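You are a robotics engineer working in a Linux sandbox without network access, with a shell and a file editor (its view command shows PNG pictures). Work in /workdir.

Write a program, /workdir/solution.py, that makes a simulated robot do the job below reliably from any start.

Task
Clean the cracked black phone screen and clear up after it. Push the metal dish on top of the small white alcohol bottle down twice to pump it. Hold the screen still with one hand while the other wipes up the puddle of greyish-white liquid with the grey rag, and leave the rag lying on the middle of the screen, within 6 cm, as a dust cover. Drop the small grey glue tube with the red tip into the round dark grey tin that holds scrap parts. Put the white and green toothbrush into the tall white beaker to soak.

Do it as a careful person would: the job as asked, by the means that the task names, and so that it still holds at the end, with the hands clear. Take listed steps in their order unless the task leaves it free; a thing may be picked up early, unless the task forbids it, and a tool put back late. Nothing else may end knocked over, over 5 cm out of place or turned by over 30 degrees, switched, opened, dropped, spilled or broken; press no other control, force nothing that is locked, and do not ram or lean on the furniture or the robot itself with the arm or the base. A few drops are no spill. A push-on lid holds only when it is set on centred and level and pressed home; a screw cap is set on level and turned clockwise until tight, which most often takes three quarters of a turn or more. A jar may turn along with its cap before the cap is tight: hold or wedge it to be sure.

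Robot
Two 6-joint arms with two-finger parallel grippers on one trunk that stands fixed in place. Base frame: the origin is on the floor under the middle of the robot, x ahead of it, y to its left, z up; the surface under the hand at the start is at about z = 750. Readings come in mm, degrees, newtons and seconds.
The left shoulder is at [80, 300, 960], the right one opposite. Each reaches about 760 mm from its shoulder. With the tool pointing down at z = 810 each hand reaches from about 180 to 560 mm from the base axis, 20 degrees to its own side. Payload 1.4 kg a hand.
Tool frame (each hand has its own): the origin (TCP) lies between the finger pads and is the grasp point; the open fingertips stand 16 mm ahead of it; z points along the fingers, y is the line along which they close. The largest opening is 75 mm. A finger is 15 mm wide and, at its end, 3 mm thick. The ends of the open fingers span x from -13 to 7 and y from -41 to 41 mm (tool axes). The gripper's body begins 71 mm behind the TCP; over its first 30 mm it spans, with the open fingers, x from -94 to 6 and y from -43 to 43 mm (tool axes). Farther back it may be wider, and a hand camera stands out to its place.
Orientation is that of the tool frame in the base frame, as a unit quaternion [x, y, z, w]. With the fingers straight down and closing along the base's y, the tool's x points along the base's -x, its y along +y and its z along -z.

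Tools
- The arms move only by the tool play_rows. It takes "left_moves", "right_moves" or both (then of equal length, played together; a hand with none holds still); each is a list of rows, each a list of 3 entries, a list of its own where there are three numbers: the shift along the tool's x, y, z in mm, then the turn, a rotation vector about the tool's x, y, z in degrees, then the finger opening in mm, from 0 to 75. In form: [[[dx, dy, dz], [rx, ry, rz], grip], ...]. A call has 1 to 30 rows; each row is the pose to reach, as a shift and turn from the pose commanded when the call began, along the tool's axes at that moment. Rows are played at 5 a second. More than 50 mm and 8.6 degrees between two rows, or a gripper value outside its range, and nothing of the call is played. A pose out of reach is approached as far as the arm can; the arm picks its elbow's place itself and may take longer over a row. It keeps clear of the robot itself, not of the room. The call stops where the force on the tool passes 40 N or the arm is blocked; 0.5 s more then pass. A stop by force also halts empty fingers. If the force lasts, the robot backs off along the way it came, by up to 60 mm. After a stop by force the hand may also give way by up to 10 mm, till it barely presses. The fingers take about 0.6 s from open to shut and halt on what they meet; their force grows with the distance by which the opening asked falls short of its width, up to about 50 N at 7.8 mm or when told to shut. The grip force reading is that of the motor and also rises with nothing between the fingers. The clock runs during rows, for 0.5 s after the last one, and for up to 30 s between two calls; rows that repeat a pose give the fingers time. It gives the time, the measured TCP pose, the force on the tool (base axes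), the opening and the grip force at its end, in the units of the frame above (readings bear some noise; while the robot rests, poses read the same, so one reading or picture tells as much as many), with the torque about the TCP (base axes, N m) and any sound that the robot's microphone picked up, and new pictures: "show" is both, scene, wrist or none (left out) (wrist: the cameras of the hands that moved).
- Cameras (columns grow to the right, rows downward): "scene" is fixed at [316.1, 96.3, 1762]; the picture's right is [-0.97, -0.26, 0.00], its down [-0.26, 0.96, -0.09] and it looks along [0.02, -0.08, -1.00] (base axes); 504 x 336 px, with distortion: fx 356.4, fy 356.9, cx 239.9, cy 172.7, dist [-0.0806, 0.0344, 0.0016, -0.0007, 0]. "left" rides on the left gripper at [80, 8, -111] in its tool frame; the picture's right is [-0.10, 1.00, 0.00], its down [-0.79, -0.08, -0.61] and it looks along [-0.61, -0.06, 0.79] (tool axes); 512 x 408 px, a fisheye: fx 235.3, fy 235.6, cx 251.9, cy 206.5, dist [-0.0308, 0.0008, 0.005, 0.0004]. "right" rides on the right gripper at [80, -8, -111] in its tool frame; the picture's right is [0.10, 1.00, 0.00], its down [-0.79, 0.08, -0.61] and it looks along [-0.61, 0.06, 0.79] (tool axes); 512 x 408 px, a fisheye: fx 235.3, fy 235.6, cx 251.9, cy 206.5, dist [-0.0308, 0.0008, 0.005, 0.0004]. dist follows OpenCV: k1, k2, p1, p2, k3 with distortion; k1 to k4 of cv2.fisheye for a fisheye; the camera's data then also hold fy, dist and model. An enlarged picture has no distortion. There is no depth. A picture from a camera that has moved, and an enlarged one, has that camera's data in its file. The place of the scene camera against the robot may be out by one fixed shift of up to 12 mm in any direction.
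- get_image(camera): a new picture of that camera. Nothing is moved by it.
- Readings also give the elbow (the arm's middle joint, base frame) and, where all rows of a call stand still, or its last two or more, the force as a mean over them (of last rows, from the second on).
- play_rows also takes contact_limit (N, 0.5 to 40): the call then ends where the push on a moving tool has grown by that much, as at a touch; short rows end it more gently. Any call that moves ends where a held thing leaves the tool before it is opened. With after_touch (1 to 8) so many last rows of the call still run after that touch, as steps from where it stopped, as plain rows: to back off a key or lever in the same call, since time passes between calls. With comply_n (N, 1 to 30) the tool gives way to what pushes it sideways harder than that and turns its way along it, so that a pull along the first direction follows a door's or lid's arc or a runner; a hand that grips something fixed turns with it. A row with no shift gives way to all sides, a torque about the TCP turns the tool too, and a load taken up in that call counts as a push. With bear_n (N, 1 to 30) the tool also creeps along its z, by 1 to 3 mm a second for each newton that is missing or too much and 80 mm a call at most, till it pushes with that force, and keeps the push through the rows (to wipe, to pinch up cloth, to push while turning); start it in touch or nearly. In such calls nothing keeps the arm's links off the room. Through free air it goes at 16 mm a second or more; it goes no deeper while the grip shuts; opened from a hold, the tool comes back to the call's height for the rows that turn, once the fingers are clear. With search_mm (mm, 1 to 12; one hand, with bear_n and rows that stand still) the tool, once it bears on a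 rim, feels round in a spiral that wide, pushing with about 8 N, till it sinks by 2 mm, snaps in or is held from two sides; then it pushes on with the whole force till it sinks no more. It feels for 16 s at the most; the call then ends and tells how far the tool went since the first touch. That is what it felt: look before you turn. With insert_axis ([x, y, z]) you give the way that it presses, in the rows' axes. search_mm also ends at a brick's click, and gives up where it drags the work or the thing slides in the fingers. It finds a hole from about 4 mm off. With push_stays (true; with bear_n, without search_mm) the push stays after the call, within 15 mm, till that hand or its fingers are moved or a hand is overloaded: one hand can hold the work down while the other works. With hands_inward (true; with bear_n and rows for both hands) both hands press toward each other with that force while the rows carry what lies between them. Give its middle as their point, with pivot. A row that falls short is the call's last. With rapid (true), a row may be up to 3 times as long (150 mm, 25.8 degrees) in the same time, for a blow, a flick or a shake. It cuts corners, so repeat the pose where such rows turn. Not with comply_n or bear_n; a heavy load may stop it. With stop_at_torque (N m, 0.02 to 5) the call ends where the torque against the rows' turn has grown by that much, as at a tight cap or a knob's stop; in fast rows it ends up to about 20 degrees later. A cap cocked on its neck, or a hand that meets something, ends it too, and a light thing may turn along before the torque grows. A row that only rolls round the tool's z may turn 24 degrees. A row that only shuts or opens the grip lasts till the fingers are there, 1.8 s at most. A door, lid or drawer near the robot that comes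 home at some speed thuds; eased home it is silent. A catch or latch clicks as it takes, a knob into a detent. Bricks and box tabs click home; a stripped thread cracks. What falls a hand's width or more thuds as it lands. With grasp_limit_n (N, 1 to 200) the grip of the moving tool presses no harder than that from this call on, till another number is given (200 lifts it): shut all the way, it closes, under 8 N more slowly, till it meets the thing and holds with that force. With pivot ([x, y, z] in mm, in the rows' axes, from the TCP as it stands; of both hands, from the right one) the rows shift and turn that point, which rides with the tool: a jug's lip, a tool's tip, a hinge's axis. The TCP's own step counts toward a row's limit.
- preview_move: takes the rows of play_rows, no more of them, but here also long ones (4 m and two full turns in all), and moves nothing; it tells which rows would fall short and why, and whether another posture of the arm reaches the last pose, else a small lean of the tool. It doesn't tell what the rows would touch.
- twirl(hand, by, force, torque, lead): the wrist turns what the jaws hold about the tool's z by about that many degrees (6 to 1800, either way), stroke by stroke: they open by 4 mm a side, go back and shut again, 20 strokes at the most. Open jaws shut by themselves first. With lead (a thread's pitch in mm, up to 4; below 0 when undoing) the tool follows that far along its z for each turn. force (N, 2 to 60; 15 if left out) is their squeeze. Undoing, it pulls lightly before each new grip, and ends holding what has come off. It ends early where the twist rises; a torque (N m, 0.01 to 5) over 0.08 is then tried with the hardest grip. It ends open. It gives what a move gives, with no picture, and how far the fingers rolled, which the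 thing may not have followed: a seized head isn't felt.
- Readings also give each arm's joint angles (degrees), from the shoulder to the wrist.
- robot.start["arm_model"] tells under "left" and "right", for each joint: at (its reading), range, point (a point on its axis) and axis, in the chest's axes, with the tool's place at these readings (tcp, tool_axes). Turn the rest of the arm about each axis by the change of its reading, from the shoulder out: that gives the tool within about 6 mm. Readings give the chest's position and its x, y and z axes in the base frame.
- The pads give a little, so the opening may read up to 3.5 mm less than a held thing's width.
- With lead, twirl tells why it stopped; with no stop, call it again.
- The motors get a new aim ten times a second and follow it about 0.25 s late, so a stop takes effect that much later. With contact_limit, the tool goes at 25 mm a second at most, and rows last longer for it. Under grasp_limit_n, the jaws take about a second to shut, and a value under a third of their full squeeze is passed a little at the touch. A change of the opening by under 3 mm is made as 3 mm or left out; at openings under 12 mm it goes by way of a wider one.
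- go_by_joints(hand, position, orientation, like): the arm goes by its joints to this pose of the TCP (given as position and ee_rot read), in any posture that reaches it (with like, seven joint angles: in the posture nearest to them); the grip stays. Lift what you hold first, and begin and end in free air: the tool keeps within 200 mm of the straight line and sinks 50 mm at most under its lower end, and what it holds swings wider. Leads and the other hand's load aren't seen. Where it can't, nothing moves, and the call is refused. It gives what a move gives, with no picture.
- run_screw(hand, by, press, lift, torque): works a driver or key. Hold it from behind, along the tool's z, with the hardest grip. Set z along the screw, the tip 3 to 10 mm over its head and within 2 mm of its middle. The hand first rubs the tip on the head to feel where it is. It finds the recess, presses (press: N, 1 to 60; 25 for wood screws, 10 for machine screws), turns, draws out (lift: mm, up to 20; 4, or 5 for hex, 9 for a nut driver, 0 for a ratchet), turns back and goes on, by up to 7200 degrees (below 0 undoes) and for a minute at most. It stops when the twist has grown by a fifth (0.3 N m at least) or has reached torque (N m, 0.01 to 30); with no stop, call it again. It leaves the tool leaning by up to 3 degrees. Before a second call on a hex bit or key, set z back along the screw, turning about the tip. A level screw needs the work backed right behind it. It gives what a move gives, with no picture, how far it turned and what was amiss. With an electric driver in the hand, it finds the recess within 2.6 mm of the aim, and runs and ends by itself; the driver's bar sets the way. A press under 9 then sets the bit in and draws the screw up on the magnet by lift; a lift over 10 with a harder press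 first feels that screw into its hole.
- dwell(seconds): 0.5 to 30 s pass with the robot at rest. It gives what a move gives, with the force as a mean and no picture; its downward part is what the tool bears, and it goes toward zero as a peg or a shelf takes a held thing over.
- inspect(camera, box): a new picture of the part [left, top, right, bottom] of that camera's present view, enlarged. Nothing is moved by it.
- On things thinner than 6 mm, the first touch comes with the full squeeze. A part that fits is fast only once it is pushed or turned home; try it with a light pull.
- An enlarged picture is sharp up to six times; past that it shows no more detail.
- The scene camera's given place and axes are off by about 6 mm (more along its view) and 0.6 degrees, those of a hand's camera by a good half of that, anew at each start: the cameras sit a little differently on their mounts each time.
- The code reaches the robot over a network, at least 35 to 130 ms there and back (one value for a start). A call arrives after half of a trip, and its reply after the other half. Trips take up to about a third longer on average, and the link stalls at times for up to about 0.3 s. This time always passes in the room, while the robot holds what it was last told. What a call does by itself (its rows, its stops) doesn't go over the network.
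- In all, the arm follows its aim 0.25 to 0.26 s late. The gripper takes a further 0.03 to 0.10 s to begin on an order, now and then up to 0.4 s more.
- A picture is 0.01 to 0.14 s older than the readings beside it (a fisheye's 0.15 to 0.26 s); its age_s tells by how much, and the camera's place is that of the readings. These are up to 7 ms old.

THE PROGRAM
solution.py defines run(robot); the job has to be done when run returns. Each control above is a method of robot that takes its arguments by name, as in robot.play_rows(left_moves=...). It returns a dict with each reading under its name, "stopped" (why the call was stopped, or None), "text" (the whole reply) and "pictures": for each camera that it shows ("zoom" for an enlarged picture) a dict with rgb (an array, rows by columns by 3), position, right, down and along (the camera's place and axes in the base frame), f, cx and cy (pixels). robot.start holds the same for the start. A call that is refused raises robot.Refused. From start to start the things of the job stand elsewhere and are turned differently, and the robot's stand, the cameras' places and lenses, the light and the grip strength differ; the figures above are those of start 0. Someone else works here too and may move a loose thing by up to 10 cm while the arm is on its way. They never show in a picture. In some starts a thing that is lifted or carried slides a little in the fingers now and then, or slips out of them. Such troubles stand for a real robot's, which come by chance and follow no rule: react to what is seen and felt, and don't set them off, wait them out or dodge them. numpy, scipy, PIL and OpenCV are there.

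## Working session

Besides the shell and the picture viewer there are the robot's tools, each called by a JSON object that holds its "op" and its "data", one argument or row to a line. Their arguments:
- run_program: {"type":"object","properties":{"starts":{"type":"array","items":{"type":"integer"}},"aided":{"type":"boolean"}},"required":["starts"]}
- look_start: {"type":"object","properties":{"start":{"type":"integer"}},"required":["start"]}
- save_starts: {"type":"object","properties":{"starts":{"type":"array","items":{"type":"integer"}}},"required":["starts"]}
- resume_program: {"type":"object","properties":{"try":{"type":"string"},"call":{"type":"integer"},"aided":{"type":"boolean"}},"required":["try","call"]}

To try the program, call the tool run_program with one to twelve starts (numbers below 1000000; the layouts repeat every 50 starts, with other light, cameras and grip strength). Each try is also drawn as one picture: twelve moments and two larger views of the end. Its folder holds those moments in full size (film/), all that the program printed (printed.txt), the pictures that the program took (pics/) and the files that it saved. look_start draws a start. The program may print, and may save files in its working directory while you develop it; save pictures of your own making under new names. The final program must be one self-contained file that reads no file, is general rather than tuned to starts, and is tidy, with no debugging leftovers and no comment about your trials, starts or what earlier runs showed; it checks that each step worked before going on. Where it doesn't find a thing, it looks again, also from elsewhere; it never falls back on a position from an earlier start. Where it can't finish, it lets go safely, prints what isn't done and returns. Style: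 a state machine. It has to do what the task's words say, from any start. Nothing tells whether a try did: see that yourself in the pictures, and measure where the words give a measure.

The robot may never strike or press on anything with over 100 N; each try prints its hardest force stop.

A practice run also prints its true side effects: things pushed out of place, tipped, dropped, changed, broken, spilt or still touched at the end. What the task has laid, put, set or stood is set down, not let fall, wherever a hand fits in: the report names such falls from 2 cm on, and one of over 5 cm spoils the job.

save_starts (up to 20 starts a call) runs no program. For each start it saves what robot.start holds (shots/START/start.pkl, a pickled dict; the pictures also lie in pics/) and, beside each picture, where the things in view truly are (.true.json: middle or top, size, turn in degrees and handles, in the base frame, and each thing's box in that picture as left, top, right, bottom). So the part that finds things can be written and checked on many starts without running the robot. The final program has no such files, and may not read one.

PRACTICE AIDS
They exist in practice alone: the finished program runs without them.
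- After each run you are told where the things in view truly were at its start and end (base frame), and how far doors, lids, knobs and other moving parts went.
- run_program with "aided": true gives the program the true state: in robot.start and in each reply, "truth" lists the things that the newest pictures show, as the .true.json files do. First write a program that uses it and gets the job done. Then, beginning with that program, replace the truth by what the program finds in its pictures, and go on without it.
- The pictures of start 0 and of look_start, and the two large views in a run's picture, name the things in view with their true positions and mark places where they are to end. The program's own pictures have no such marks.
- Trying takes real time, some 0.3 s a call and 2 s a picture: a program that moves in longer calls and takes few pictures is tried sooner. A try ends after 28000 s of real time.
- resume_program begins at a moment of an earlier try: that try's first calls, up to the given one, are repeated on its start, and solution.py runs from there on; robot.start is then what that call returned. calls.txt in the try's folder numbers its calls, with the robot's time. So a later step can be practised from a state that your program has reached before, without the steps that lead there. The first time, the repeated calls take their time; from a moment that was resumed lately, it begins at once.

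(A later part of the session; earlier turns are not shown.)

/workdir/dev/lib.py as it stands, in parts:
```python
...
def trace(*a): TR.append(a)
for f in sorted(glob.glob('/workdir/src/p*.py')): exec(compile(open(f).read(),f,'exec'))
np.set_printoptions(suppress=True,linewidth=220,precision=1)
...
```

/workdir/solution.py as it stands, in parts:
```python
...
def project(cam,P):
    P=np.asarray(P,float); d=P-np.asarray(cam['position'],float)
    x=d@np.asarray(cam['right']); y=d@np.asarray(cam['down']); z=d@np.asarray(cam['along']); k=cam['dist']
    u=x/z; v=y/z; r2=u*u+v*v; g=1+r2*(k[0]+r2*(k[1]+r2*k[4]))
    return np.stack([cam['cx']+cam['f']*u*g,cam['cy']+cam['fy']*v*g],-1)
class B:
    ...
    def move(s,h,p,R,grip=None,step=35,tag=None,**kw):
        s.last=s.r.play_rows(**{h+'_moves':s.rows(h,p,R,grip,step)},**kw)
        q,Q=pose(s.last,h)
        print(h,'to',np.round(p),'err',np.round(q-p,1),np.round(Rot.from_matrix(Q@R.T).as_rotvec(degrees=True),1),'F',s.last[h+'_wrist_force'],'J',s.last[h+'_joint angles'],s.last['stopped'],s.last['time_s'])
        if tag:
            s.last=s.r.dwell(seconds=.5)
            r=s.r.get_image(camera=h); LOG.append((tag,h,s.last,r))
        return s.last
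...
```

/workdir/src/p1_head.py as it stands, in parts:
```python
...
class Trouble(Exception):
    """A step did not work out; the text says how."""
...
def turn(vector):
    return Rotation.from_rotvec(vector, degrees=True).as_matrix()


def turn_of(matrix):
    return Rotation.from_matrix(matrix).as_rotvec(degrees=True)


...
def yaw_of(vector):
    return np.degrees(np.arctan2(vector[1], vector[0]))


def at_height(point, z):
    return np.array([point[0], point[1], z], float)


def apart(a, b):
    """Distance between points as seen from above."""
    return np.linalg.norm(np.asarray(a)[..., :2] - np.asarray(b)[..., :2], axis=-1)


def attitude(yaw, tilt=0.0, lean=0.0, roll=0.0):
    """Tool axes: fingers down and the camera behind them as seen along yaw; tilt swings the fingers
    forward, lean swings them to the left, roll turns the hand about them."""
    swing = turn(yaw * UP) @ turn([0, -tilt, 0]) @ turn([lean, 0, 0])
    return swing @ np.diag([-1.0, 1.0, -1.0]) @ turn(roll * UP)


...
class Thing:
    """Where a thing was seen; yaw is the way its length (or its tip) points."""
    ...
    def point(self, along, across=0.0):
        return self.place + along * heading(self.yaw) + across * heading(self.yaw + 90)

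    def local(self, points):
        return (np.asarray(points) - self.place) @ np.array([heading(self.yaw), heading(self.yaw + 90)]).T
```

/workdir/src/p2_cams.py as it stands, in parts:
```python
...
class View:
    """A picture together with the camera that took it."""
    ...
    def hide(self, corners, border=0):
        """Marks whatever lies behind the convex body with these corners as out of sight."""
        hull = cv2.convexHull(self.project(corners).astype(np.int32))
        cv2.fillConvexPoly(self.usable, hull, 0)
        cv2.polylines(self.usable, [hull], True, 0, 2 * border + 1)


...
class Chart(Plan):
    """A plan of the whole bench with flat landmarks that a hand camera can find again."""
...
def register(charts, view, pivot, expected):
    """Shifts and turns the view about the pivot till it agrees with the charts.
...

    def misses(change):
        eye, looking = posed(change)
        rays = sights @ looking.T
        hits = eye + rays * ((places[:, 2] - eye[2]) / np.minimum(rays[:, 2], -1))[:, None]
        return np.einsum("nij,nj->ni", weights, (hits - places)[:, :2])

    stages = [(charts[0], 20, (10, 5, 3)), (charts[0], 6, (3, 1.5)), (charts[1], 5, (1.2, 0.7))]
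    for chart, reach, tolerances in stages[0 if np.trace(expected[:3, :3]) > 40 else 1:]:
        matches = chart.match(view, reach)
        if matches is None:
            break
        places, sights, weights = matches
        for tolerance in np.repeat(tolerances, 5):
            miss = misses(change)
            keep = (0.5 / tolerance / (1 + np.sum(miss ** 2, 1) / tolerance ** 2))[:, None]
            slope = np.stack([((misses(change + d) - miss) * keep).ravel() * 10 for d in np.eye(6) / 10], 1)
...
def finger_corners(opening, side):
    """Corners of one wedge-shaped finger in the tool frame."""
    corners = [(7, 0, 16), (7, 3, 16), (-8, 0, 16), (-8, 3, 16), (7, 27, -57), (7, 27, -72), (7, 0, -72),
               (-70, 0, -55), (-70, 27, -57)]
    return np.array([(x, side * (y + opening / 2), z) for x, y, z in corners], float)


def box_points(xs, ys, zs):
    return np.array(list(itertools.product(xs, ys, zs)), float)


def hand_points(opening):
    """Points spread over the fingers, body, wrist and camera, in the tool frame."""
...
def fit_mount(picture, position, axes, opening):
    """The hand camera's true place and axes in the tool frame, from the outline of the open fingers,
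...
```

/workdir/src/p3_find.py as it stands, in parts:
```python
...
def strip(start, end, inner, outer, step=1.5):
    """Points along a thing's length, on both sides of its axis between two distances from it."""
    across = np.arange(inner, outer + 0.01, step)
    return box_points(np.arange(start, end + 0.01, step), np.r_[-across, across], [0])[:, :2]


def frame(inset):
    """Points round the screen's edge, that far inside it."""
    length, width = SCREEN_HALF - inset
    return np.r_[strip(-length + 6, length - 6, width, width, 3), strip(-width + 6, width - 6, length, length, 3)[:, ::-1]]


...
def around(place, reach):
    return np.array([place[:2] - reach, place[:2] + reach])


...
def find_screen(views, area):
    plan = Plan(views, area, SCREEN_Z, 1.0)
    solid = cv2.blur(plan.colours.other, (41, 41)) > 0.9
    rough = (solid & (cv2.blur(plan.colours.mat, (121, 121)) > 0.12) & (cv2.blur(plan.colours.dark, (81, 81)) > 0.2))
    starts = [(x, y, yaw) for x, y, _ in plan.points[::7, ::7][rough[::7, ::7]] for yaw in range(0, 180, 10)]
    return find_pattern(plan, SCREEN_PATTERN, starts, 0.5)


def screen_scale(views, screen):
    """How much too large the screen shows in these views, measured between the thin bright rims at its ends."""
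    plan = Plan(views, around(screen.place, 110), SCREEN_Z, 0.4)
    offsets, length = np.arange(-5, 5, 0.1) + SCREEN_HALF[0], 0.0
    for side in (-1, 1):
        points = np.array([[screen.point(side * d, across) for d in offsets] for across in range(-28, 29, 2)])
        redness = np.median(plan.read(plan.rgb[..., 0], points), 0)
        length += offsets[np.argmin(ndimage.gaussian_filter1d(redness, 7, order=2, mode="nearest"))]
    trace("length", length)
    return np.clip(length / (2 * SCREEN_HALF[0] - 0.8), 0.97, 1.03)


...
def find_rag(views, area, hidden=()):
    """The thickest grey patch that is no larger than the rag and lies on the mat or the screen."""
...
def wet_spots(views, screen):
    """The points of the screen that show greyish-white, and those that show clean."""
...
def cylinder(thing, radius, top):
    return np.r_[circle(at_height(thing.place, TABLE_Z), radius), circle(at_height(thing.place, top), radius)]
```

```bash
cd /workdir/src; sed -i 's/(2 \* SCREEN_HALF\[0\] - 0.8)/(2 * SCREEN_HALF[0] + 0.2)/' p3_find.py
cat > p4_arm.py <<'E'
# -------------------------------------------------------------------------------------------- arms

class Kinematics:
    """An arm's joints, as its readings count them."""

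    def __init__(self, start, name):
        model, chest = start["arm_model"][name], np.array(start["chest position"])
        self.real = np.linalg.norm(model["axis"], axis=1) > 0.5
        self.rest, self.range = np.array(model["at"])[self.real], np.array(model["range"])[self.real]
        self.pivots, self.shafts = np.array(model["point"])[self.real] + chest, np.array(model["axis"])[self.real]
        self.tool = np.array(model["tcp"]) + chest, Rotation.from_matrix(np.array(model["tool_axes"]).T).as_matrix()

    def forward(self, joints):
        """The tool's position and axes, and each joint's pivot and shaft."""
        rotation, shift, pivots, shafts = np.eye(3), np.zeros(3), [], []
        for pivot, shaft, step in zip(self.pivots, self.shafts, turn(self.shafts * (joints - self.rest)[:, None])):
            pivots.append(rotation @ pivot + shift)
            shafts.append(rotation @ shaft)
            rotation = rotation @ step
            shift = pivots[-1] - rotation @ pivot
        return rotation @ self.tool[0] + shift, rotation @ self.tool[1], np.array(pivots), np.array(shafts)

    def inverse(self, position, axes):
        """The joints nearest to a pose, and whether they reach it well within their ranges."""
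        joints = self.rest.copy()
        low, high = self.range[:, 0] + [4, 4, 20, 4, 4, 5], self.range[:, 1] - [4, 4, 4, 3, 4, 5]
        for _ in range(30):
            at, facing, pivots, shafts = self.forward(joints)
            miss = np.r_[position - at, 3 * turn_of(axes @ facing.T)]
            if np.linalg.norm(miss) < 0.5:
                return joints, True
            slope = np.r_[np.radians(np.cross(shafts, at - pivots).T), 3 * shafts.T]
            step = np.linalg.solve(slope.T @ slope + 0.02 * np.eye(6), slope.T @ miss)
            joints = np.clip(joints + step * min(1, 25 / np.abs(step).max()), low, high)
        return joints, False


class Link:
    """The robot, with the newest readings kept at hand."""

    def __init__(self, robot):
        self.robot, self.readings = robot, robot.start

    def call(self, control, **arguments):
        reply = getattr(self.robot, control)(**arguments)
        if "left_position" in reply:
            self.readings = reply
        return reply


class Arm:
    """One arm, moved in the chart's frame.

    The readings miss the true pose. That error is modelled (joint offsets, sag, a shift and turn of the chart
    and of the tool) and refined by a Kalman filter with each picture that can be matched against the chart."""

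    ERROR_SPREAD = np.r_[1, 1, 1, 2, 2, 3, 0, 0.7, 0.7, 2, 2, 0, 9, 9, 4, 0.4, 0.4, 0.6, 2, 2, 2, 1.5, 1.5, 1.5]
    ERROR_DRIFT = np.r_[0.08, 0.08, 0.08, 0.15, 0.15, 0.15, np.zeros(6), 0.6, 0.6, 0.6, 0.1, 0.1, 0.1, np.zeros(6)]

    def __init__(self, link, name):
        self.link, self.name, self.side = link, name, 1 if name == "left" else -1
        self.kinematics = Kinematics(link.readings, name)
        self.grip = self.read("gripper_width").clip(0, 75)
        self.error, self.doubt = np.zeros(len(self.ERROR_SPREAD)), np.diag(self.ERROR_SPREAD ** 2)
        *self.mount, self.mount_quality = fit_mount(link.readings["pictures"][name], *self.read_pose(), self.grip)

    def read(self, what):
        return np.array(self.link.readings[f"{self.name}_{what}"], float)

    def read_pose(self):
        return self.read("position"), Rotation.from_quat(self.read("ee_rot")).as_matrix()

    def joints(self):
        return self.read("joint angles")[self.kinematics.real]

    def opening(self):
        return float(self.read("gripper_width"))

    def sensitivity(self, joints):
        """How each term of the error model shifts and turns the tool."""
        at, axes, pivots, shafts = self.kinematics.forward(joints)
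        by_joint = np.r_[np.radians(np.cross(shafts, at - pivots).T), shafts.T]
        load = np.sum(np.cross(at + axes @ [-44, 0, -110] - pivots, -UP) * shafts, 1) / 300
        by_chart = np.eye(6)
        by_chart[:3, 3:] = np.radians(np.cross(np.eye(3), at - [400, 0, TABLE_Z]).T)
        return np.c_[by_joint, by_joint * load, by_chart, np.kron(np.eye(2), axes)]

    def pose(self):
        """Where the tool truly is."""
        position, axes = self.read_pose()
        change = self.sensitivity(self.joints()) @ self.error
        return position + change[:3], turn(change[3:]) @ axes

    def tips(self):
        position, axes = self.pose()
        return position + FINGER_TIP * axes[:, 2]

    def aim(self, position, axes):
        """The readings and joints at which the tool is truly in this pose, and whether it can be."""
        change = self.sensitivity(self.kinematics.inverse(position, axes)[0]) @ self.error
        position, axes = position - change[:3], turn(-change[3:]) @ axes
        return position, axes, *self.kinematics.inverse(position, axes)

    def reaches(self, position, axes):
        return self.kinematics.inverse(position, axes)[1] and self.aim(position, axes)[3]

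    def bearing(self, place):
        return yaw_of(place - self.kinematics.pivots[0])

    def path(self, position, axes, stride):
        """Readings to pass on the straight way to a pose; the tool turns the way its joints allow."""
        start, facing = self.read_pose()
        position, axes, joints, _ = self.aim(position, axes)
        travel = joints - self.joints()
        turning = np.linalg.norm(turn_of(facing.T @ axes))
        if turning > 20:
            turning = np.linalg.norm(travel[[0, 4, 5]], 1) + abs(travel[1] + travel[2] + travel[3])
        count = int(max(np.linalg.norm(position - start) / stride, turning / 7.5)) + 1
        shares = np.arange(count + 1) / count
        by_joints = [self.kinematics.forward(self.joints() + travel * share)[1] for share in shares]
        first, last = turn_of(by_joints[0].T @ facing), turn_of(by_joints[-1].T @ axes)
        return [(start + (position - start) * share, middle @ turn(first + (last - first) * share))
                for share, middle in zip(shares[1:], by_joints[1:])]

    def play(self, poses, **options):
        """Plays readings to pass; tells why the arm stopped early, if it did."""
        (position, axes), rows = self.read_pose(), []
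        for place, facing in poses:
            rows.append([(axes.T @ (place - position)).tolist(), turn_of(axes.T @ facing).tolist(), float(self.grip)])
        reply = self.link.call("play_rows", **{f"{self.name}_moves": rows}, **options)
        trace("play", self.name, len(rows), options, "tips", self.tips(), "F", self.read("wrist_force"), "w", self.opening(), reply["stopped"], reply["time_s"])
        return reply["stopped"]

    def move(self, position, axes=None, stride=35, within=None):
        """Goes straight to a pose through free air and, if asked, works off what friction leaves."""
        axes = self.pose()[1] if axes is None else axes
        for attempt in range(8):
            poses = self.path(position, axes, stride)
            if self.play(poses[:20]):
                raise Trouble(f"the {self.name} arm was stopped on its way")
            if len(poses) <= 20 and (within is None or np.linalg.norm(self.pose()[0] - position) < within or attempt > 3):
                return

    def shift(self, offset, stride=35):
        self.move(self.pose()[0] + offset, stride=stride)

    def feel(self, position, axes, force, **options):
        """Goes slowly toward a pose; tells whether it met something on the way."""
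        return bool(self.play(self.path(position, axes, 5)[:30], contact_limit=force, **options))

    def set_grip(self, opening, **options):
        self.grip = opening
        self.play([self.read_pose()] * 2, **options)

    def hide_in(self, view):
        """Marks what this hand covers in a view."""
        position, axes = self.pose()
        parts = [finger_corners(self.opening(), side) for side in (-1, 1)]
        for part in parts + [box_points([8, -94], [-50, 50], [-66, -200])]:
            view.hide(position + part @ axes.T, 3)

    def view(self, picture):
        """This hand's picture with the camera's best known pose."""
        view, (position, axes) = View(picture), self.pose()
        view.position, view.axes = position + axes @ self.mount[0], axes @ self.mount[1]
        rows, columns = np.indices(view.usable.shape)
        view.usable[np.hypot(columns - view.centre[0], rows - view.centre[1]) > 1.02 * view.focal[0]] = 0
        self.hide_in(view)
        return view

    def learn(self, charts, view):
        """Matches a view against the charts and refines the error model by it."""
        effect = self.sensitivity(self.joints())
        self.doubt = self.doubt + np.diag(self.ERROR_DRIFT ** 2)
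        expected = effect @ self.doubt @ effect.T
        found = register(charts, view, self.pose()[0], expected)
        trace("learn", self.name, self.pose()[0], "sd", np.sqrt(np.diag(expected)), "->", found and found[0], found and np.sqrt(np.diag(found[1])))
        if found:
            gain = self.doubt @ effect.T @ np.linalg.inv(expected)
            self.error = self.error + gain @ found[0]
            self.doubt = self.doubt - gain @ (expected - found[1]) @ gain.T
        return bool(found)

    def look(self, charts, load=None):
        """A fresh view from this hand; load gives the corners of what it holds, in the tool frame."""
        view = self.view(self.link.call("get_image", camera=self.name)["pictures"][self.name])
        if load is not None:
            position, axes = self.pose()
            view.hide(position + load @ axes.T)
        self.learn(charts, view)
        return view


def tool_at(tips, axes):
    """The tool's position that puts the middle of the fingertips here."""
    return tips - FINGER_TIP * axes[:, 2]


def clearance(points, solids, rings=()):
    """The least gap between points and upright cylinders, each given as (place, radius, top); rings are hollow."""
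    gaps = [np.maximum(apart(points, place) - radius, points[:, 2] - top).min() for place, radius, top in solids]
    gaps += [np.maximum(np.abs(apart(points, place) - radius) - 2, points[:, 2] - top).min() for place, radius, top in rings]
    return min(gaps, default=np.inf)


E
cat > ../dev/build.py <<'E'
import sys,glob,re
mode=sys.argv[1]
files=sorted(glob.glob('/workdir/src/p*.py'))
if len(sys.argv)>2: files=files+[sys.argv[2]]
src=''.join(open(f).read() for f in files)
if mode=='final':
    src=''.join(l for l in src.splitlines(True) if not l.strip().startswith('trace('))
    assert 'trace' not in src.replace('np.trace','')
else:
    src+='''

import pickle, traceback
np.set_printoptions(suppress=True,linewidth=250,precision=1)
_T=[]; _L=[]
def trace(*a):
    _T.append('%3d '%len(_L)+' '.join(('%.2f'%x if isinstance(x,(float,np.floating)) else str(x)) for x in a))
class _Rec:
    def __init__(s,r): s.r=r; s.start=r.start; s.Refused=r.Refused; _L.append(('start',{},r.start))
    def __getattr__(s,n):
        def f(**k):
            o=getattr(s.r,n)(**k); _L.append((n,k,o)); return o
        return f
_run=run
def run(robot):
    try: _run(_Rec(robot))
    except Exception: print(traceback.format_exc()[-1500:])
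    finally:
        open('trace.txt','w').write('\\n'.join(_T)+'\\n'); pickle.dump(_L,open('log.pkl','wb'))
'''
open('/workdir/solution.py','w').write(src)
compile(src,'solution.py','exec')
E
cat > p5_job.py <<'E'
# ----------------------------------------------------------------------------------------- the job

FINDERS = {"screen": find_screen, "beaker": find_beaker, "dish": find_dish, "tin": find_tin, "tube": find_tube,
           "brush": find_brush, "rag": find_rag}


class Job:
    def __init__(self, robot):
        self.link = Link(robot)
        self.left, self.right = Arm(self.link, "left"), Arm(self.link, "right")
        self.things, self.charts, self.camera_lift = {}, None, 0.0

    # -- seeing

    def scene_view(self, picture):
        view = View(picture)
        view.position[2] += self.camera_lift
        return view

    def scene_views(self, area, zoom=3.0):
        """Enlarged pictures of the scene camera that cover an area of the bench."""
        whole = self.scene_view(self.link.call("get_image", camera="scene")["pictures"]["scene"])
        size = np.array(whole.rgb.shape[1::-1])
        tile = np.round(size / zoom)
        pixels = whole.project(box_points(np.arange(*area[:, 0], 15), np.arange(*area[:, 1], 15), [TABLE_Z]))
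        low, high = np.maximum(pixels.min(0) - 4, 0), np.minimum(pixels.max(0) + 4, size)
        counts = np.maximum(np.ceil((high - low - 8) / (tile - 8)), 1).astype(int)
        views = [whole]
        for corner in itertools.product(*map(np.linspace, low, high - tile, counts)):
            corner = np.clip(np.round(corner), 0, size - tile)
            if np.all((pixels > corner + 6) & (pixels < corner + tile - 6), 1).sum() > 12:
                box = [int(value) for value in (*corner, *(corner + tile))]
                views.append(self.scene_view(self.link.call("inspect", camera="scene", box=box)["pictures"]["zoom"]))
        return views

    def spot(self, name, views, area):
        """Looks for a thing in these views and notes where it is."""
        found = FINDERS[name](views, area)
        trace("spot", name, found)
        if found:
            self.things[name] = found
        return found

    def obstacles(self, but=()):
        shapes = {"beaker": (BEAKER_RADIUS + 1, BEAKER_TOP), "dish": (BOTTLE_RADIUS, DISH_TOP),
                  "tin": (TIN_RADIUS + 1, TABLE_Z + TIN_HEIGHT), "rag": (40, MAT_Z + 35)}
        return [(self.things[name].place, *shape) for name, shape in shapes.items()
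                if name in self.things and name not in but]

    # -- moving

    def travel(self, arm, position, axes, within=None):
        """Goes to a pose by a way that is high enough for the hand to clear what stands on the bench."""
        hand = hand_points(max(arm.opening(), arm.grip))
        start, facing = arm.pose()
        way = arm.path(position, axes, 25)
        for lift in range(0, 200, 20):
            level = min(start[2], position[2]) + lift
            points = np.concatenate([at_height(place, max(place[2], level)) + hand @ turned.T for place, turned in way])
            if clearance(points, self.obstacles()) > 28 and points[:, 2].min() > MAT_Z + 25:
                break
        trace("travel", arm.name, position, "lift", lift)
        if level > start[2] + 5:
            arm.move(at_height(start, level), facing)
        if level > position[2] + 5:
            arm.move(at_height(position, level), axes)
        arm.move(position, axes, within=within)

    def park(self, arm):
        self.travel(arm, np.array([300.0, 325.0 * arm.side, 1080.0]), attitude(0, 35))

    # -- states

    def survey(self):
        first = self.link.readings
        for arm in (self.left, self.right):
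            self.park(arm)
        views = self.scene_views(np.array([[230.0, -380.0], [800.0, 380.0]]))
        screen = find_screen(views, BENCH)
        height = views[0].position[2] - SCREEN_Z
        lift = height / screen_scale(views, screen) - height
        self.camera_lift += lift
        for view in views:
            view.position[2] += lift
        for name in FINDERS:
            if name == "rag":
                s = self.things["screen"]
                self.things[name] = find_rag(views, BENCH, [np.array([s.point(a * 80, b * 37) for a in (-1, 1) for b in (-1, 1)]), cylinder(self.things["beaker"], 50, 866)])
            else:
                self.spot(name, views, BENCH)
        self.wet = self.things["screen"].local(wet_spots(views, self.things["screen"])[0])
        tall = [cylinder(Thing(place), radius + 2, top) for place, radius, top in self.obstacles()]
        self.charts = [Chart(views, 2.5, 8, 7, tall), Chart(views, 1.25, 10, 13, tall)]
        now, self.link.readings = self.link.readings, first
        for arm in (self.left, self.right):
            arm.learn(self.charts, arm.view(first["pictures"][arm.name]))
        self.link.readings = now

    def pump_pose(self, arm):
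        dish = self.things["dish"].place
        hand, options = hand_points(0), []
        for swing, tilt, roll in itertools.product(range(-30, 31, 10), range(20, 71, 5), (60, 75, 90, 105)):
            axes = attitude(arm.bearing(dish) + swing, tilt, 0, roll * arm.side)
            low = tool_at(dish - (DISH_STROKE - 2) * UP, axes)
            gap = clearance(low + hand @ axes.T, self.obstacles(but=["dish"]))
            options.append((min(gap, 30) - 0.25 * tilt - 0.1 * abs(swing) - 0.05 * abs(roll - 90), gap, low, axes, (swing, tilt, roll)))
        for _, gap, low, axes, how in sorted(options, key=lambda option: -option[0]):
            if arm.reaches(low - 15 * UP, axes) and arm.reaches(low + 60 * UP, axes):
                trace("pump pose", how, gap)
                return axes


def run(robot):
    job = Job(robot)
    job.survey()
E
cat > ../dev/x1.py <<'E'
def now(job,name,key):
    r=job.link.call('get_image',camera='scene')
    return [t.get(key) for t in r['truth'] if t['name']==name]
def run(robot):
    job=Job(robot); job.survey(); L,R=job.left,job.right
    L.grip=0
    axes=job.pump_pose(L); dish=job.things['dish'].place
    job.travel(L,tool_at(dish+45*UP,axes),axes)
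    v=L.look(job.charts); job.spot('dish',[v],around(dish,140)); job.spot('beaker',[v],around(job.things['beaker'].place,150))
    dish=job.things['dish'].place
    L.move(tool_at(dish+15*UP,axes),axes,within=2); L.look(job.charts); L.move(tool_at(dish+12*UP,axes),axes,within=2)
    for i in range(12):
        L.play([(L.read_pose()[0]-3*UP,L.read_pose()[1])]*2)
        v=L.look(job.charts)
        trace('  dish',[t.get('now') for t in _L[-1][2]['truth'] if 'dish' in t['name']],L.tips()-dish)
        if L.read('wrist_force')[2]>22: break
    L.move(tool_at(dish+15*UP,axes),axes,within=2)
    for f in (4,8,14):
        L.feel(tool_at(dish-25*UP,axes),axes,f); L.look(job.charts)
        trace('  dish',f,[t.get('now') for t in _L[-1][2]['truth'] if 'dish' in t['name']],L.tips()-dish, _L[-2][2]['text'][:200].replace('\n','|'))
        L.move(tool_at(dish+15*UP,axes),axes,within=2)
    L.shift(50*UP)
    s=job.things['screen']; yaw=(s.yaw+0)%180-90; s=Thing(s.place,yaw+90)
    axes=attitude(yaw,0,-30); spot=s.point(60)
    job.travel(L,tool_at(spot+50*UP,axes),axes); v=L.look(job.charts); job.spot('screen',[v],around(s.place,200))
    L.move(tool_at(spot+12*UP,axes),axes,within=2)
    L.feel(tool_at(spot-15*UP,axes),axes,4); L.look(job.charts)
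    try: L.play([L.read_pose()]*5,bear_n=6,push_stays=True,insert_axis=(L.read_pose()[1].T@-UP).tolist())
    except robot.Refused as e: trace('refused',e); L.play([L.read_pose()]*5,bear_n=6,push_stays=True)
    trace(_L[-1][2]['text'][:300].replace('\n','|')); L.look(job.charts)
    rag=job.things['rag']; trace(rag); axes=attitude((rag.yaw+90)%180-90)
    job.travel(R,tool_at(at_height(rag.place,815),axes),axes); v=R.look(job.charts); job.spot('rag',[v],around(rag.place,150))
    R.grip=62
    R.move(tool_at(at_height(rag.place,790),axes),axes,within=2)
    R.move(tool_at(at_height(rag.place,761),axes),axes,within=2,stride=10); R.look(job.charts)
    R.set_grip(0); R.look(job.charts); R.shift(50*UP); R.look(job.charts); L.look(job.charts)
    axes=attitude(yaw,0,12)
    R.move(tool_at(s.point(-55)+35*UP,axes),axes,within=2); L.look(job.charts)
    R.feel(tool_at(s.point(-55)-5*UP,axes),axes,4); L.look(job.charts); R.look(job.charts)
    for lane,u in ((0,5),(-18,5),(-18,-55),(12,-55),(12,5)):
        z=R.tips()[2]
        R.play(R.path(tool_at(at_height(s.point(u,lane),z),axes),axes,10),bear_n=4); L.look(job.charts)
    R.shift(60*UP); R.shift([0,-80,30]); L.look(job.charts); R.look(job.charts); job.scene_views(around(s.place,110))
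    trace('left F',L.read('wrist_force'))
    R.move(tool_at(s.point(-5)+35*UP,axes),axes,within=2); R.feel(tool_at(s.point(-5)+2*UP,axes),axes,3); R.set_grip(50); R.shift(80*UP); L.look(job.charts)
    job.park(R); L.shift(60*UP); job.park(L); job.scene_views(around(s.place,110))
E
cd ../dev; python3 build.py dev x1.py
```

```text
(no output)
```

{"op": "run_program", "data": {
  "starts": [9],
  "aided": true
}}

```text
start 9: the program ran to its end; ended at 131 s after 128 calls; force stops 0; side effects: none; picture: runs/006_start9/film.png
truly, at the start (base frame, mm): alcohol dish middle [725.0, 25.0, 843.0], slid to -0.0 (shut 0.0, open 7.0); grey cleaning rag middle [383.0, -199.0, 767.0], its own corners [[352.0, -185.0, 762.0], [367.0, -173.0, 756.0], [358.0, -184.0, 756.0], [360.0, -199.0, 755.0]], 30% lying open; cracked phone screen middle [397.0, -87.0, 754.0], turned -93.0 degrees; small glue tube middle [404.0, 112.0, 754.0], turned -3.0 degrees; scrap tin middle [450.0, 185.0, 768.0], turned -90.0 degrees; cleaning brush middle [508.0, -224.0, 761.0], turned 45.0 degrees; waste water beaker middle [615.0, 20.0, 811.0], turned -90.0 degrees; tweezer leaf middle [439.0, -279.0, 757.0], turned to -0.0 degrees (shut 0.0, open 3.0); black tweezers middle [437.0, -282.0, 754.0], turned -132.0 degrees; cross precision screwdriver middle [487.0, -290.0, 759.0], turned 26.0 degrees; flux syringe middle [480.0, -317.0, 759.0], turned 26.0 degrees; flux brush middle [502.0, -294.0, 756.0], turned 26.0 degrees; steel probe middle [498.0, -274.0, 755.0], turned 18.0 degrees; dead camera module middle [450.0, 202.0, 757.0], turned -90.0 degrees; nylon pry stick middle [502.0, -260.0, 754.0], turned 26.0 degrees; dead camera module middle [458.0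, 185.0, 757.0], turned -70.0 degrees
truly, at the end (base frame, mm): alcohol dish middle [725.0, 25.0, 843.0], slid to -0.0 (shut 0.0, open 7.0); grey cleaning rag middle [397.0, -98.0, 770.0], its own corners [[373.0, -76.0, 760.0], [396.0, -66.0, 757.0], [377.0, -83.0, 757.0], [373.0, -102.0, 757.0]], 32% lying open; cracked phone screen middle [399.0, -92.0, 754.0], turned -94.0 degrees; small glue tube middle [404.0, 112.0, 754.0], turned -3.0 degrees; scrap tin middle [450.0, 185.0, 768.0], turned -90.0 degrees; cleaning brush middle [508.0, -224.0, 761.0], turned 45.0 degrees; waste water beaker middle [615.0, 20.0, 811.0], turned -90.0 degrees; microscope head middle [517.0, 470.0, 961.0], slid to 30.0 (shut 0.0, open 30.0); focus knob middle [572.0, 438.0, 962.0], turned to 269.8 degrees (shut 0.0, open 270.0); heat switch middle [400.0, -475.0, 811.0], turned to -9.0 degrees (shut -9.0, open 9.0); vacuum switch middle [400.0, -505.0, 811.0], turned to -9.0 degrees (shut -9.0, open 9.0); tweezer leaf middle [439.0, -279.0, 757.0], turned to -0.0 degrees (shut 0.0, open 3.0); black tweezers middle [437.0, -282.0, 754.0], turned -132.0 degrees; cross precision screwdriver middle [487.0, -290.0, 759.0], turned 26.0 degrees; flux syringe middle [480.0, -317.0, 759.0], turned 26.0 degrees; dead camera module middle [450.0, 202.0, 757.0], turned -90.0 degrees
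truly, parts that move: alcohol dish slides from 0 (shut) to 7 (open) mm: -0 at the start, -0 to 3 on the way, -0 at the end; tweezer leaf turns from 0 (shut) to 3 (open) degrees: -0 at the start, -0 to -0 on the way, -0 at the end; heat switch turns from -9 (shut) to 9 (open) degrees: -9 at the start, -9 to -9 on the way, -9 at the end; vacuum switch turns from -9 (shut) to 9 (open) degrees: -9 at the start, -9 to -9 on the way, -9 at the end; microscope head slides from 0 (shut) to 30 (open) mm: 30 at the start, 30 to 30 on the way, 30 at the end; focus knob turns from 0 (shut) to 270 (open) degrees: 269.8 at the start, 269.8 to 269.8 on the way, 269.8 at the end; flip phone lid turns from 0 (shut) to 160 (open) degrees: -0 at the start, -0 to -0 on the way, -0 at the end
```

```bash
cd /workdir; d=$(ls -dt runs/*/ | head -1); echo $d; grep -v -E "^ *[0-9]+ (pattern|tin|dish|beaker) " $d/trace.txt | sed 's/array//g; s/np.float64//g' | cut -c1-210
```

```text
runs/006_start9/
  1 travel left [ 300.  325. 1080.] lift 0
  2 play left 8 {} tips [ 311.5  323.4 1062.2] F [ 1.5 -1.1 -1.4] w 75.00 None 2.30
  2 travel right [ 300. -325. 1080.] lift 0
  3 play right 8 {} tips [ 311.  -324.5 1063.4] F [-0.8  2.3 -2.6] w 75.00 None 4.50
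 10 length 161.30
 10 spot screen Thing(place=([388.8, -92.7, 755. ]), yaw=(87.20287206946213), size=(0.0, 0.0))
 10 spot beaker Thing(place=([606.,  15., 866.]), yaw=0.0, size=(0.0, 0.0))
 10 spot dish Thing(place=([718. ,  18.8, 845. ]), yaw=0.0, size=(0.0, 0.0))
 10 spot tin Thing(place=([441., 180., 785.]), yaw=0.0, size=(0.0, 0.0))
 10 spot tube Thing(place=([395.5, 105.7, 754. ]), yaw=(176.98198071100109), size=(0.0, 0.0))
 10 spot brush Thing(place=([ 499.5, -230. ,  762. ]), yaw=(45.14317793034856), size=(0.0, 0.0))
 10 learn left [398.4 302.9 885.1] sd [14.5 12.7  9.8  2.5  3.1  3.6] -> [-7.2 -2.3  1.4  0.7  2.1  2.2] [1.6 1.9 2.7 0.3 0.4 0.2]
 10 learn right [ 397.6 -298.8  884.3] sd [14.5 12.7  9.8  2.5  3.1  3.6] -> [-8.2 -6.1  1.8 -1.1  0.2  6.3] [0.9 0.8 1.3 0.2 0.3 0.1]
 10 pump pose (-10, 50, 75) 0.39
 10 travel left [707.7  25.5 900.3] lift 40
 11 play left 16 {} tips [713.6  22.7 950. ] F [-4.5  2.7 -0.5] w 0.00 None 17.70
 12 play left 2 {} tips [711.3  22.1 869.5] F [-6.6  3.5 -0.8] w 0.00 None 18.80
 13 learn left [701.7  28.6 880.5] sd [ 6.6  6.3 10.9  1.4  1.8  1.1] -> None None
 13 spot dish None
 13 spot beaker None
 14 play left 1 {} tips [715.6  21.4 842.5] F [15.9 -8.3 -2.5] w 0.00 None 20.40
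 15 play left 1 {} tips [720.8  16.2 875.4] F [15.2 -6.  -1. ] w 0.00 None 21.50
 16 play left 1 {} tips [719.6  16.3 878. ] F [-14.    6.5   0.1] w 0.00 None 22.30
 17 play left 1 {} tips [718.   16.9 861.9] F [-5.5  2.4  0.4] w 0.00 None 23.10
 18 play left 1 {} tips [717.3  18.3 859. ] F [-6.3  2.6  1. ] w 0.00 None 24.00
 19 learn left [707.1  25.  869.3] sd [ 6.7  6.5 11.2  1.4  1.8  1.2] -> [-3.4  0.7 -5.7  0.4  1.2 -0.1] [1.1 1.1 1.  0.6 0.4 0.3]
 20 play left 1 {} tips [717.4  19.6 853.2] F [ 2.9 -1.3  0.7] w 0.00 None 25.50
 21 play left 1 {} tips [719.   19.4 847.2] F [16.2 -5.7 -1.1] w 0.00 None 26.40
 22 play left 1 {} tips [717.3  20.1 852.5] F [13.6 -7.3 -1.9] w 0.00 None 27.50
 23 play left 1 {} tips [717.   18.2 853.5] F [ 9.  -4.6 -0.1] w 0.00 None 28.30
 24 play left 1 {} tips [718.   17.3 858. ] F [ 9.  -3.2 -1.3] w 0.00 None 29.30
 25 play left 2 {} tips [718.9  18.2 859. ] F [-2.1  0.7 -1. ] w 0.00 None 30.40
 26 learn left [708.6  25.  869.2] sd [1.4 1.7 1.8 0.6 0.4 0.3] -> [-0.8 -0.6 -0.9  0.   0.1 -0.1] [0.8 1.  0.8 0.5 0.3 0.2]
 26   dish [-0.0] [ 0.  -1.2 13.1]
 27 play left 2 {} tips [718.7  17.  855.8] F [11.  -5.1 -0.1] w 0.00 None 31.80
 28 learn left [708.4  23.8 866.1] sd [1.2 1.7 1.7 0.5 0.3 0.3] -> [ 0.1  0.1 -0.8  0.1  0.1  0. ] [0.8 0.9 0.8 0.5 0.2 0.2]
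 28   dish [-0.0] [ 0.8 -1.6 10. ]
 29 play left 2 {} tips [718.8  18.2 852. ] F [ 2.6 -1.1  0. ] w 0.00 None 33.30
 30 learn left [708.6  24.9 862.3] sd [1.2 1.6 1.7 0.5 0.3 0.3] -> [-0.1 -0.6  0.5 -0.  -0.  -0. ] [0.8 0.9 0.9 0.4 0.2 0.2]
 30   dish [-0.0] [ 0.7 -1.2  7.5]
 31 play left 2 {} tips [719.2  17.2 851.5] F [ 4.9 -2.2  1. ] w 0.00 None 34.70
 32 learn left [708.9  23.9 861.7] sd [1.2 1.6 1.7 0.5 0.3 0.3] -> [ 0.   0.1  0.3 -0.  -0.   0. ] [0.7 0.9 0.8 0.4 0.2 0.2]
 32   dish [-0.0] [ 1.2 -1.6  6.8]
 33 play left 2 {} tips [720.1  16.7 852.7] F [ 1.1 -1.2  1.2] w 0.00 None 36.20
 34 learn left [709.7  23.5 862.8] sd [1.1 1.6 1.7 0.5 0.3 0.3] -> [ 0.2  0.2  0.3  0.  -0.   0. ] [0.7 0.9 0.9 0.4 0.2 0.2]
 34   dish [-0.0] [ 2.3 -2.   8. ]
 35 play left 2 {} tips [721.4  16.9 846.2] F [ 7.2 -3.5 -0.5] w 0.00 None 37.60
 36 learn left [711.   23.7 856.2] sd [1.1 1.6 1.7 0.5 0.3 0.3] -> [-0.3 -0.2  0.  -0.  -0.   0. ] [0.7 0.8 0.9 0.4 0.2 0.2]
 36   dish [1.5] [ 3.2 -2.1  1.2]
 37 play left 2 {} tips [721.3  16.8 846.1] F [ 5.  -2.   0.6] w 0.00 None 39.00
 38 learn left [710.8  23.6 856.2] sd [1.1 1.6 1.7 0.4 0.3 0.3] -> [ 0.1 -0.3  0.2  0.  -0.1 -0. ] [0.7 0.8 0.9 0.4 0.2 0.2]
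 38   dish [1.4] [ 3.4 -2.2  1.4]
 39 play left 2 {} tips [721.7  15.8 846.2] F [ 4.3 -2.9  1. ] w 0.00 None 40.40
 40 learn left [711.2  22.7 856.2] sd [1.1 1.6 1.7 0.4 0.3 0.3] -> [ 0.2  0.2  0.   0.  -0.   0.1] [0.7 0.8 0.9 0.4 0.2 0.2]
 40   dish [1.3] [ 3.9 -2.7  1.3]
 41 play left 2 {} tips [722.7  15.3 844.7] F [ 6.5 -2.5  0.8] w 0.00 None 41.80
 42 learn left [712.2  22.2 854.5] sd [1.1 1.6 1.7 0.4 0.3 0.3] -> [ 0.   0.3  0.2 -0.   0.   0. ] [0.7 0.8 0.8 0.4 0.2 0.2]
 42   dish [2.7] [ 4.8 -3.2 -0.1]
 43 play left 2 {} tips [723.4  15.3 845.5] F [ 0.1 -0.1  0.7] w 0.00 None 43.20
 44 learn left [712.8  22.2 855.3] sd [1.1 1.6 1.7 0.4 0.3 0.3] -> [0.  0.  0.1 0.  0.  0. ] [0.7 0.8 0.9 0.4 0.2 0.2]
 44   dish [1.9] [ 5.4 -3.5  0.6]
 45 play left 2 {} tips [725.5  14.6 844.5] F [ 8.4 -3.6  1.4] w 0.00 None 44.60
 46 learn left [714.7  21.6 854.1] sd [1.1 1.6 1.8 0.4 0.3 0.3] -> [ 0.   0.6  0.2  0.  -0.1  0.1] [0.7 0.8 0.9 0.4 0.2 0.2]
 46   dish [3.0] [ 7.5 -3.5 -0.3]
 47 play left 2 {} tips [725.5  13.9 845.2] F [13.7 -5.5  1.2] w 0.00 None 46.00
 48 learn left [714.7  20.8 854.7] sd [1.1 1.6 1.8 0.4 0.3 0.3] -> [ 0.3  0.8  0.   0.  -0.   0.1] [0.8 0.9 0.9 0.4 0.2 0.2]
 48   dish [2.5] [ 7.9 -4.1  0.2]
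 49 play left 1 {} tips [713.4  20.5 850.8] F [-14.6   5.3  -0.6] w 0.00 None 47.30
 50 play left 1 {} tips [717.   19.5 856.5] F [ 7.2 -4.3  1.2] w 0.00 None 48.10
 51 play left 1 {} tips [719.3  18.7 858.7] F [ 3.  -1.6  1.5] w 0.00 None 48.90
 52 play left 8 {'contact_limit': 4} tips [720.3  18.2 852.8] F [-2.8  1.2 -0.2] w 0.00 stopped in row 4 (left hand): the force on the tool changed by as much as was asked; the commanded pose now lies on the ro
 53 learn left [710.   24.9 863. ] sd [1.2 1.6 1.8 0.4 0.3 0.3] -> [-0.4 -1.1 -0.3 -0.1  0.1 -0.1] [0.7 0.9 1.  0.4 0.2 0.2]
 53   dish 4 [-0.0] [ 1.9 -1.8  7.6] time_s: 50.4|left_position: [718.1, 21.9, 875.6]|left_ee_rot: [0.737, 0.505, 0.162, 0.418]|left_wrist_force: [-2.8, 1.2, -0.2]|left_torque: [-0.02, -0.06, 0.01]|left_gripper
 54 play left 1 {} tips [716.1  19.  850.8] F [-2.5  0.8 -1.6] w 0.00 None 51.60
 55 play left 1 {} tips [717.6  17.4 858.9] F [-3.5  1.3 -0.5] w 0.00 None 52.50
 56 play left 8 {'contact_limit': 8} tips [718.5  18.3 856.3] F [-0.9 -0.1 -0.5] w 0.00 stopped in row 4 (left hand): the force on the tool changed by as much as was asked; the commanded pose now lies on the ro
 57 learn left [708.3  25.  866.6] sd [1.2 1.6 1.8 0.4 0.3 0.3] -> [-0.  -0.7 -0.6 -0.   0.1 -0.1] [0.7 0.8 0.9 0.4 0.2 0.2]
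 57   dish 8 [-0.0] [ 0.5 -1.3 10.7] time_s: 53.9|left_position: [716.8, 23.1, 879.4]|left_ee_rot: [0.739, 0.506, 0.162, 0.414]|left_wrist_force: [-0.9, -0.1, -0.5]|left_torque: [-0.02, 0.02, 0.01]|left_gripper
 58 play left 1 {} tips [719.   18.  855.5] F [-0.1 -0.6 -0.4] w 0.00 None 55.10
 59 play left 1 {} tips [716.5  19.3 851.9] F [16.2 -7.5 -1.4] w 0.00 None 56.00
 60 play left 1 {} tips [716.7  19.6 856.1] F [10.9 -5.6 -1. ] w 0.00 None 56.90
 61 play left 1 {} tips [721.3  17.  870.8] F [13.7 -6.8 -0.8] w 0.00 None 57.80
 62 play left 1 {} tips [718.3  19.1 857.3] F [15.1 -7.4 -0.2] w 0.00 None 58.70
 63 play left 8 {'contact_limit': 14} tips [722.4  16.  846.4] F [-1.9  0.   1. ] w 0.00 stopped in row 8 (left hand): the force on the tool changed by as much as was asked; the commanded pose now lies on the r
 64 learn left [711.9  23.  856.3] sd [1.1 1.6 1.7 0.4 0.3 0.3] -> [ 0.3 -0.1  0.3  0.  -0.1 -0. ] [0.7 0.8 0.8 0.4 0.2 0.2]
 64   dish 14 [1.0] [ 4.7 -2.8  1.7] time_s: 61.1|left_position: [720.4, 21.8, 870.0]|left_ee_rot: [0.734, 0.5, 0.169, 0.427]|left_wrist_force: [-1.9, 0.0, 1.0]|left_torque: [0.0, 0.03, 0.02]|left_gripper_width
 65 play left 1 {} tips [720.2  16.6 868.2] F [-10.3   4.9  -0.5] w 0.00 None 62.30
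 66 play left 1 {} tips [716.7  20.5 851.2] F [-3.5  1.5  0.7] w 0.00 None 63.10
 67 play left 1 {} tips [716.2  19.8 848.5] F [11.7 -4.7 -0.7] w 0.00 None 64.00
 68 play left 1 {} tips [720.1  17.8 867.2] F [-6.6  3.1 -0.7] w 0.00 None 64.80
 69 play left 1 {} tips [715.6  19.9 847.5] F [ 9.4 -3.5 -0.6] w 0.00 None 65.60
 70 play left 2 {} tips [720.3  17.8 920.1] F [-8.1  2.9  0. ] w 0.00 None 66.90
 70 travel left [392.1 -24.8 818.9] lift 100
 71 play left 20 {} tips [444.8 -21.2 896.4] F [ 9.8 -4.4  2.5] w 0.00 None 71.50
 72 play left 4 {} tips [389.4 -31.3 907.8] F [ 8.9 -4.3  1.2] w 0.00 None 72.90
 73 play left 3 {} tips [393.4 -36.2 816.2] F [ 2.4 -0.9  2. ] w 0.00 None 74.30
 74 learn left [393.7 -28.  829.9] sd [2.9 3.  2.8 0.7 0.7 0.6] -> [ 2.4  0.5 -2.1  0.7 -0.4  0.4] [0.4 0.4 0.7 0.1 0.3 0.1]
 74 spot screen Thing(place=([388.5, -92.2, 755. ]), yaw=(86.94688598125511), size=(0.0, 0.0))
 75 play left 2 {} tips [392.2 -34.6 763.6] F [ 2.3 -1.5  1.1] w 0.00 None 76.30
 76 play left 1 {} tips [390.  -32.5 763.1] F [-0.4 -0.5 -0.2] w 0.00 None 77.20
 77 play left 1 {} tips [390.7 -31.8 763.8] F [-0.7  0.2 -0.9] w 0.00 None 78.00
 78 play left 1 {} tips [391.1 -32.7 763.8] F [ 1.8  0.2 -0.3] w 0.00 None 78.80
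 79 play left 1 {} tips [389.4 -31.8 764.1] F [ 2.6 -1.1 -4.2] w 0.00 None 79.60
 80 play left 5 {'contact_limit': 4} tips [390.6 -33.1 763.5] F [ 0.9 -0.1  0. ] w 0.00 stopped in row 4 (left hand): the force on the tool changed by as much as was asked; the commanded pose now lies on the ro
 81 learn left [391.1 -25.1 777.3] sd [1.3 1.1 1.2 0.2 0.3 0.2] -> [-0.7 -0.7 -0.2 -0.1  0.  -0.1] [0.5 0.5 0.7 0.1 0.3 0.2]
 82 play left 5 {'bear_n': 6, 'push_stays': True, 'insert_axis': [0.042983666206841416, 0.5341770127351608, 0.8442791739139129]} tips [391.1 -35.  755.1] F [-0.9  1.1  1.7] w 0.00 None 83.00
 82 time_s: 83.0|left_position: [396.6, -27.7, 774.2]|left_ee_rot: [0.054, 0.958, -0.28, 0.011]|left_wrist_force: [-0.9, 1.1, 1.7]|left_mean force: [-1.25, 0.8, 2.59]|left_still pressing with: 6|left_torque: [0
 83 learn left [391.5 -26.9 768.9] sd [1.2 1.1 1.2 0.2 0.4 0.3] -> [ 0.3 -0.3  0.5 -0.1 -0.1 -0.1] [0.5 0.5 0.7 0.2 0.3 0.2]
 83 Thing(place=([ 372.8, -204.5,  768. ]), yaw=(-169.0336811134333), size=((58.059304386513865), (47.01022010201783)))
 83 travel right [ 372.8 -204.5  831. ] lift 20
 84 play right 11 {} tips [ 370.9 -206.1  835.6] F [-6.1 -2.8 -0.4] w 75.00 None 86.20
 85 play right 1 {} tips [ 375.5 -203.4  818. ] F [-1.2 -1.4  2.1] w 75.00 None 87.00
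 86 learn right [ 375.4 -203.4  834. ] sd [2.4 1.9 1.7 0.4 0.5 0.2] -> [ 0.4 -1.9 -0.4 -0.2 -0.  -0.2] [0.6 0.8 0.7 0.2 0.3 0.1]
 86 spot rag Thing(place=([ 376.9, -203.4,  768. ]), yaw=(-171.90996791468274), size=((61.04088690438882), (43.90581379010146)))
 87 play right 1 {} tips [ 372.9 -204.   789.3] F [ 1.3 -0.5  2.7] w 61.90 None 88.40
 88 play right 3 {} tips [ 373.1 -204.5  760.8] F [-0.1  0.3  2.3] w 61.90 None 89.60
 89 learn right [ 373.  -204.5  776.8] sd [1.5 1.3 1.2 0.3 0.4 0.2] -> [-0.1 -0.2 -0.3 -0.   0.3 -0. ] [0.7 0.9 0.6 0.2 0.3 0.2]
 90 play right 2 {} tips [ 372.3 -205.6  760. ] F [-0.1 -0.1  2.8] w 8.70 None 92.10
 91 learn right [ 372.2 -205.5  776. ] sd [1.3 1.3 1.1 0.3 0.3 0.3] -> [-0.   0.1 -0.1 -0.   0.1  0. ] [0.6 0.9 0.6 0.2 0.2 0.2]
 92 play right 2 {} tips [ 365.4 -207.4  801.2] F [ 0.9 -0.3 -2.7] w 8.70 None 93.60
 93 learn right [ 365.8 -207.1  817.2] sd [1.3 1.3 1.1 0.2 0.3 0.3] -> [ 0.7  0.1 -0.2  0.  -0.   0. ] [0.5 0.9 0.6 0.2 0.2 0.1]
 94 learn left [391.8 -29.5 767.9] sd [1.1 1.  1.2 0.2 0.4 0.3] -> [ 0.8  0.5  0.1 -0.  -0.1  0. ] [0.5 0.5 0.7 0.2 0.3 0.2]
 95 play right 3 {} tips [ 390.3 -151.3  797.4] F [ 0.  -0.9  1.9] w 8.40 None 95.70
 96 play right 1 {} tips [ 386.9 -147.2  789.7] F [-3.8 -2.   3.4] w 8.40 None 96.50
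 97 learn left [393.  -29.3 768.1] sd [1.2 1.1 1.2 0.3 0.4 0.3] -> [ 0.1  0.3 -0.3  0.  -0.  -0. ] [0.5 0.5 0.7 0.2 0.3 0.2]
 98 play right 9 {'contact_limit': 4} tips [ 386.1 -147.5  762.7] F [0.4 0.2 1.2] w 8.40 stopped in row 9 (right hand): the force on the tool changed by as much as was asked; the commanded pose now lies on the 
 99 learn left [393.2 -29.3 767.8] sd [1.2 1.  1.2 0.3 0.4 0.3] -> [-0.2 -0.1  0.4 -0.1  0.  -0.1] [0.5 0.5 0.7 0.2 0.3 0.2]
100 learn right [ 385.9 -150.6  778.4] sd [1.5 1.5 1.5 0.3 0.4 0.3] -> [-0.6  0.2 -0.3  0.1  0.   0. ] [0.8 1.  0.7 0.2 0.3 0.2]
101 play right 7 {'bear_n': 4} tips [391.4 -88.8 760.9] F [-4.4 -3.   5.7] w 8.40 None 102.20
102 learn left [393.2 -29.6 768.1] sd [1.2 1.1 1.2 0.3 0.4 0.3] -> [-0.   0.1 -0.1  0.   0.1  0. ] [0.6 0.6 1.  0.3 0.3 0.2]
103 play right 2 {'bear_n': 4} tips [397.1 -86.4 760.4] F [-8.4 -4.3  6.9] w 8.40 None 103.60
104 learn left [393.3 -29.4 767.9] sd [1.2 1.1 1.4 0.3 0.4 0.3] -> [ 0.1 -0.   0.3 -0.1  0.   0. ] [0.6 0.6 1.  0.3 0.4 0.2]
105 play right 7 {'bear_n': 4} tips [ 413.  -115.5  757.8] F [1.8 4.3 8.7] w 8.40 None 105.90
106 learn left [393.6 -30.3 768.2] sd [1.2 1.1 1.4 0.3 0.4 0.3] -> [ 0.1  0.2  0.2 -0.   0.   0. ] [0.6 0.6 0.9 0.2 0.4 0.3]
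107 play right 5 {'bear_n': 4} tips [ 401.9 -140.2  757.4] F [6.1 2.4 7.1] w 8.40 None 107.80
108 learn left [393.8 -30.5 768.4] sd [1.2 1.1 1.3 0.3 0.4 0.3] -> [ 0.1  0.1  0.1 -0.   0.   0. ] [0.6 0.6 1.  0.3 0.4 0.3]
109 play right 6 {'bear_n': 4} tips [ 375.4 -113.5  758. ] F [ 0.4 -2.7  8.5] w 8.40 None 109.90
110 learn left [393.8 -30.5 768.4] sd [1.2 1.1 1.4 0.3 0.4 0.3] -> [ 0. -0.  0. -0.  0.  0.] [0.6 0.6 1.  0.3 0.4 0.2]
111 play right 2 {} tips [ 349.8 -115.5  790. ] F [ 0.  -0.5 -2.6] w 8.40 None 111.20
112 play right 3 {} tips [ 352.3 -191.7  824.3] F [ 5.3  2.1 -2.3] w 8.40 None 112.50
113 learn left [393.7 -30.4 768.6] sd [1.2 1.1 1.4 0.3 0.4 0.3] -> [ 0.  -0.1 -0.1 -0.  -0.  -0.1] [0.5 0.6 0.8 0.2 0.4 0.2]
114 learn right [ 353.6 -193.2  840.2] sd [1.5 1.5 1.3 0.3 0.4 0.3] -> [ 0.7  1.5 -0.3  0.2 -0.1  0.2] [0.6 1.1 0.8 0.2 0.3 0.2]
116 left F [-3.5  4.   7.3]
117 play right 3 {} tips [ 384.9 -105.8  794.8] F [-6.4 -2.9  1.7] w 8.40 None 114.90
118 play right 1 {} tips [388.  -99.3 788.4] F [-3.5 -1.7  0.5] w 8.40 None 115.70
119 play right 1 {} tips [390.1 -96.4 788.7] F [2.1 0.3 1.6] w 8.40 None 116.60
120 play right 1 {} tips [388.3 -97.2 788.2] F [3.2 1.  0.4] w 8.40 None 117.40
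121 play right 7 {'contact_limit': 3} tips [ 388.2 -100.1  783.7] F [-1.1  0.2 -1.2] w 8.40 stopped in row 3 (right hand): the force on the tool changed by as much as was asked; the commanded pose now lies on t
122 play right 2 {} tips [388.7 -99.6 783.7] F [1.3 1.1 0. ] w 49.60 None 120.10
123 play right 3 {} tips [ 389.6 -102.7  857.8] F [-0.3  1.1 -1.5] w 49.60 None 121.40
124 learn left [394.4 -31.2 768.3] sd [1.2 1.1 1.3 0.3 0.4 0.3] -> [-0.2 -0.1  0.2 -0.   0.  -0. ] [0.5 0.6 0.9 0.2 0.4 0.2]
124 travel right [ 300. -325. 1080.] lift 0
125 play right 14 {} tips [ 306.  -322.3 1067.5] F [ 1.2  0.8 -0.2] w 49.60 None 125.20
126 play left 2 {} tips [386.9 -32.5 787.2] F [ 0.   1.  -4.4] w 0.00 None 126.20
126 travel left [ 300.  325. 1080.] lift 0
127 play left 17 {} tips [ 308.4  320.3 1069.1] F [-1.4 -2.1 -3.8] w 0.00 None 130.50
```

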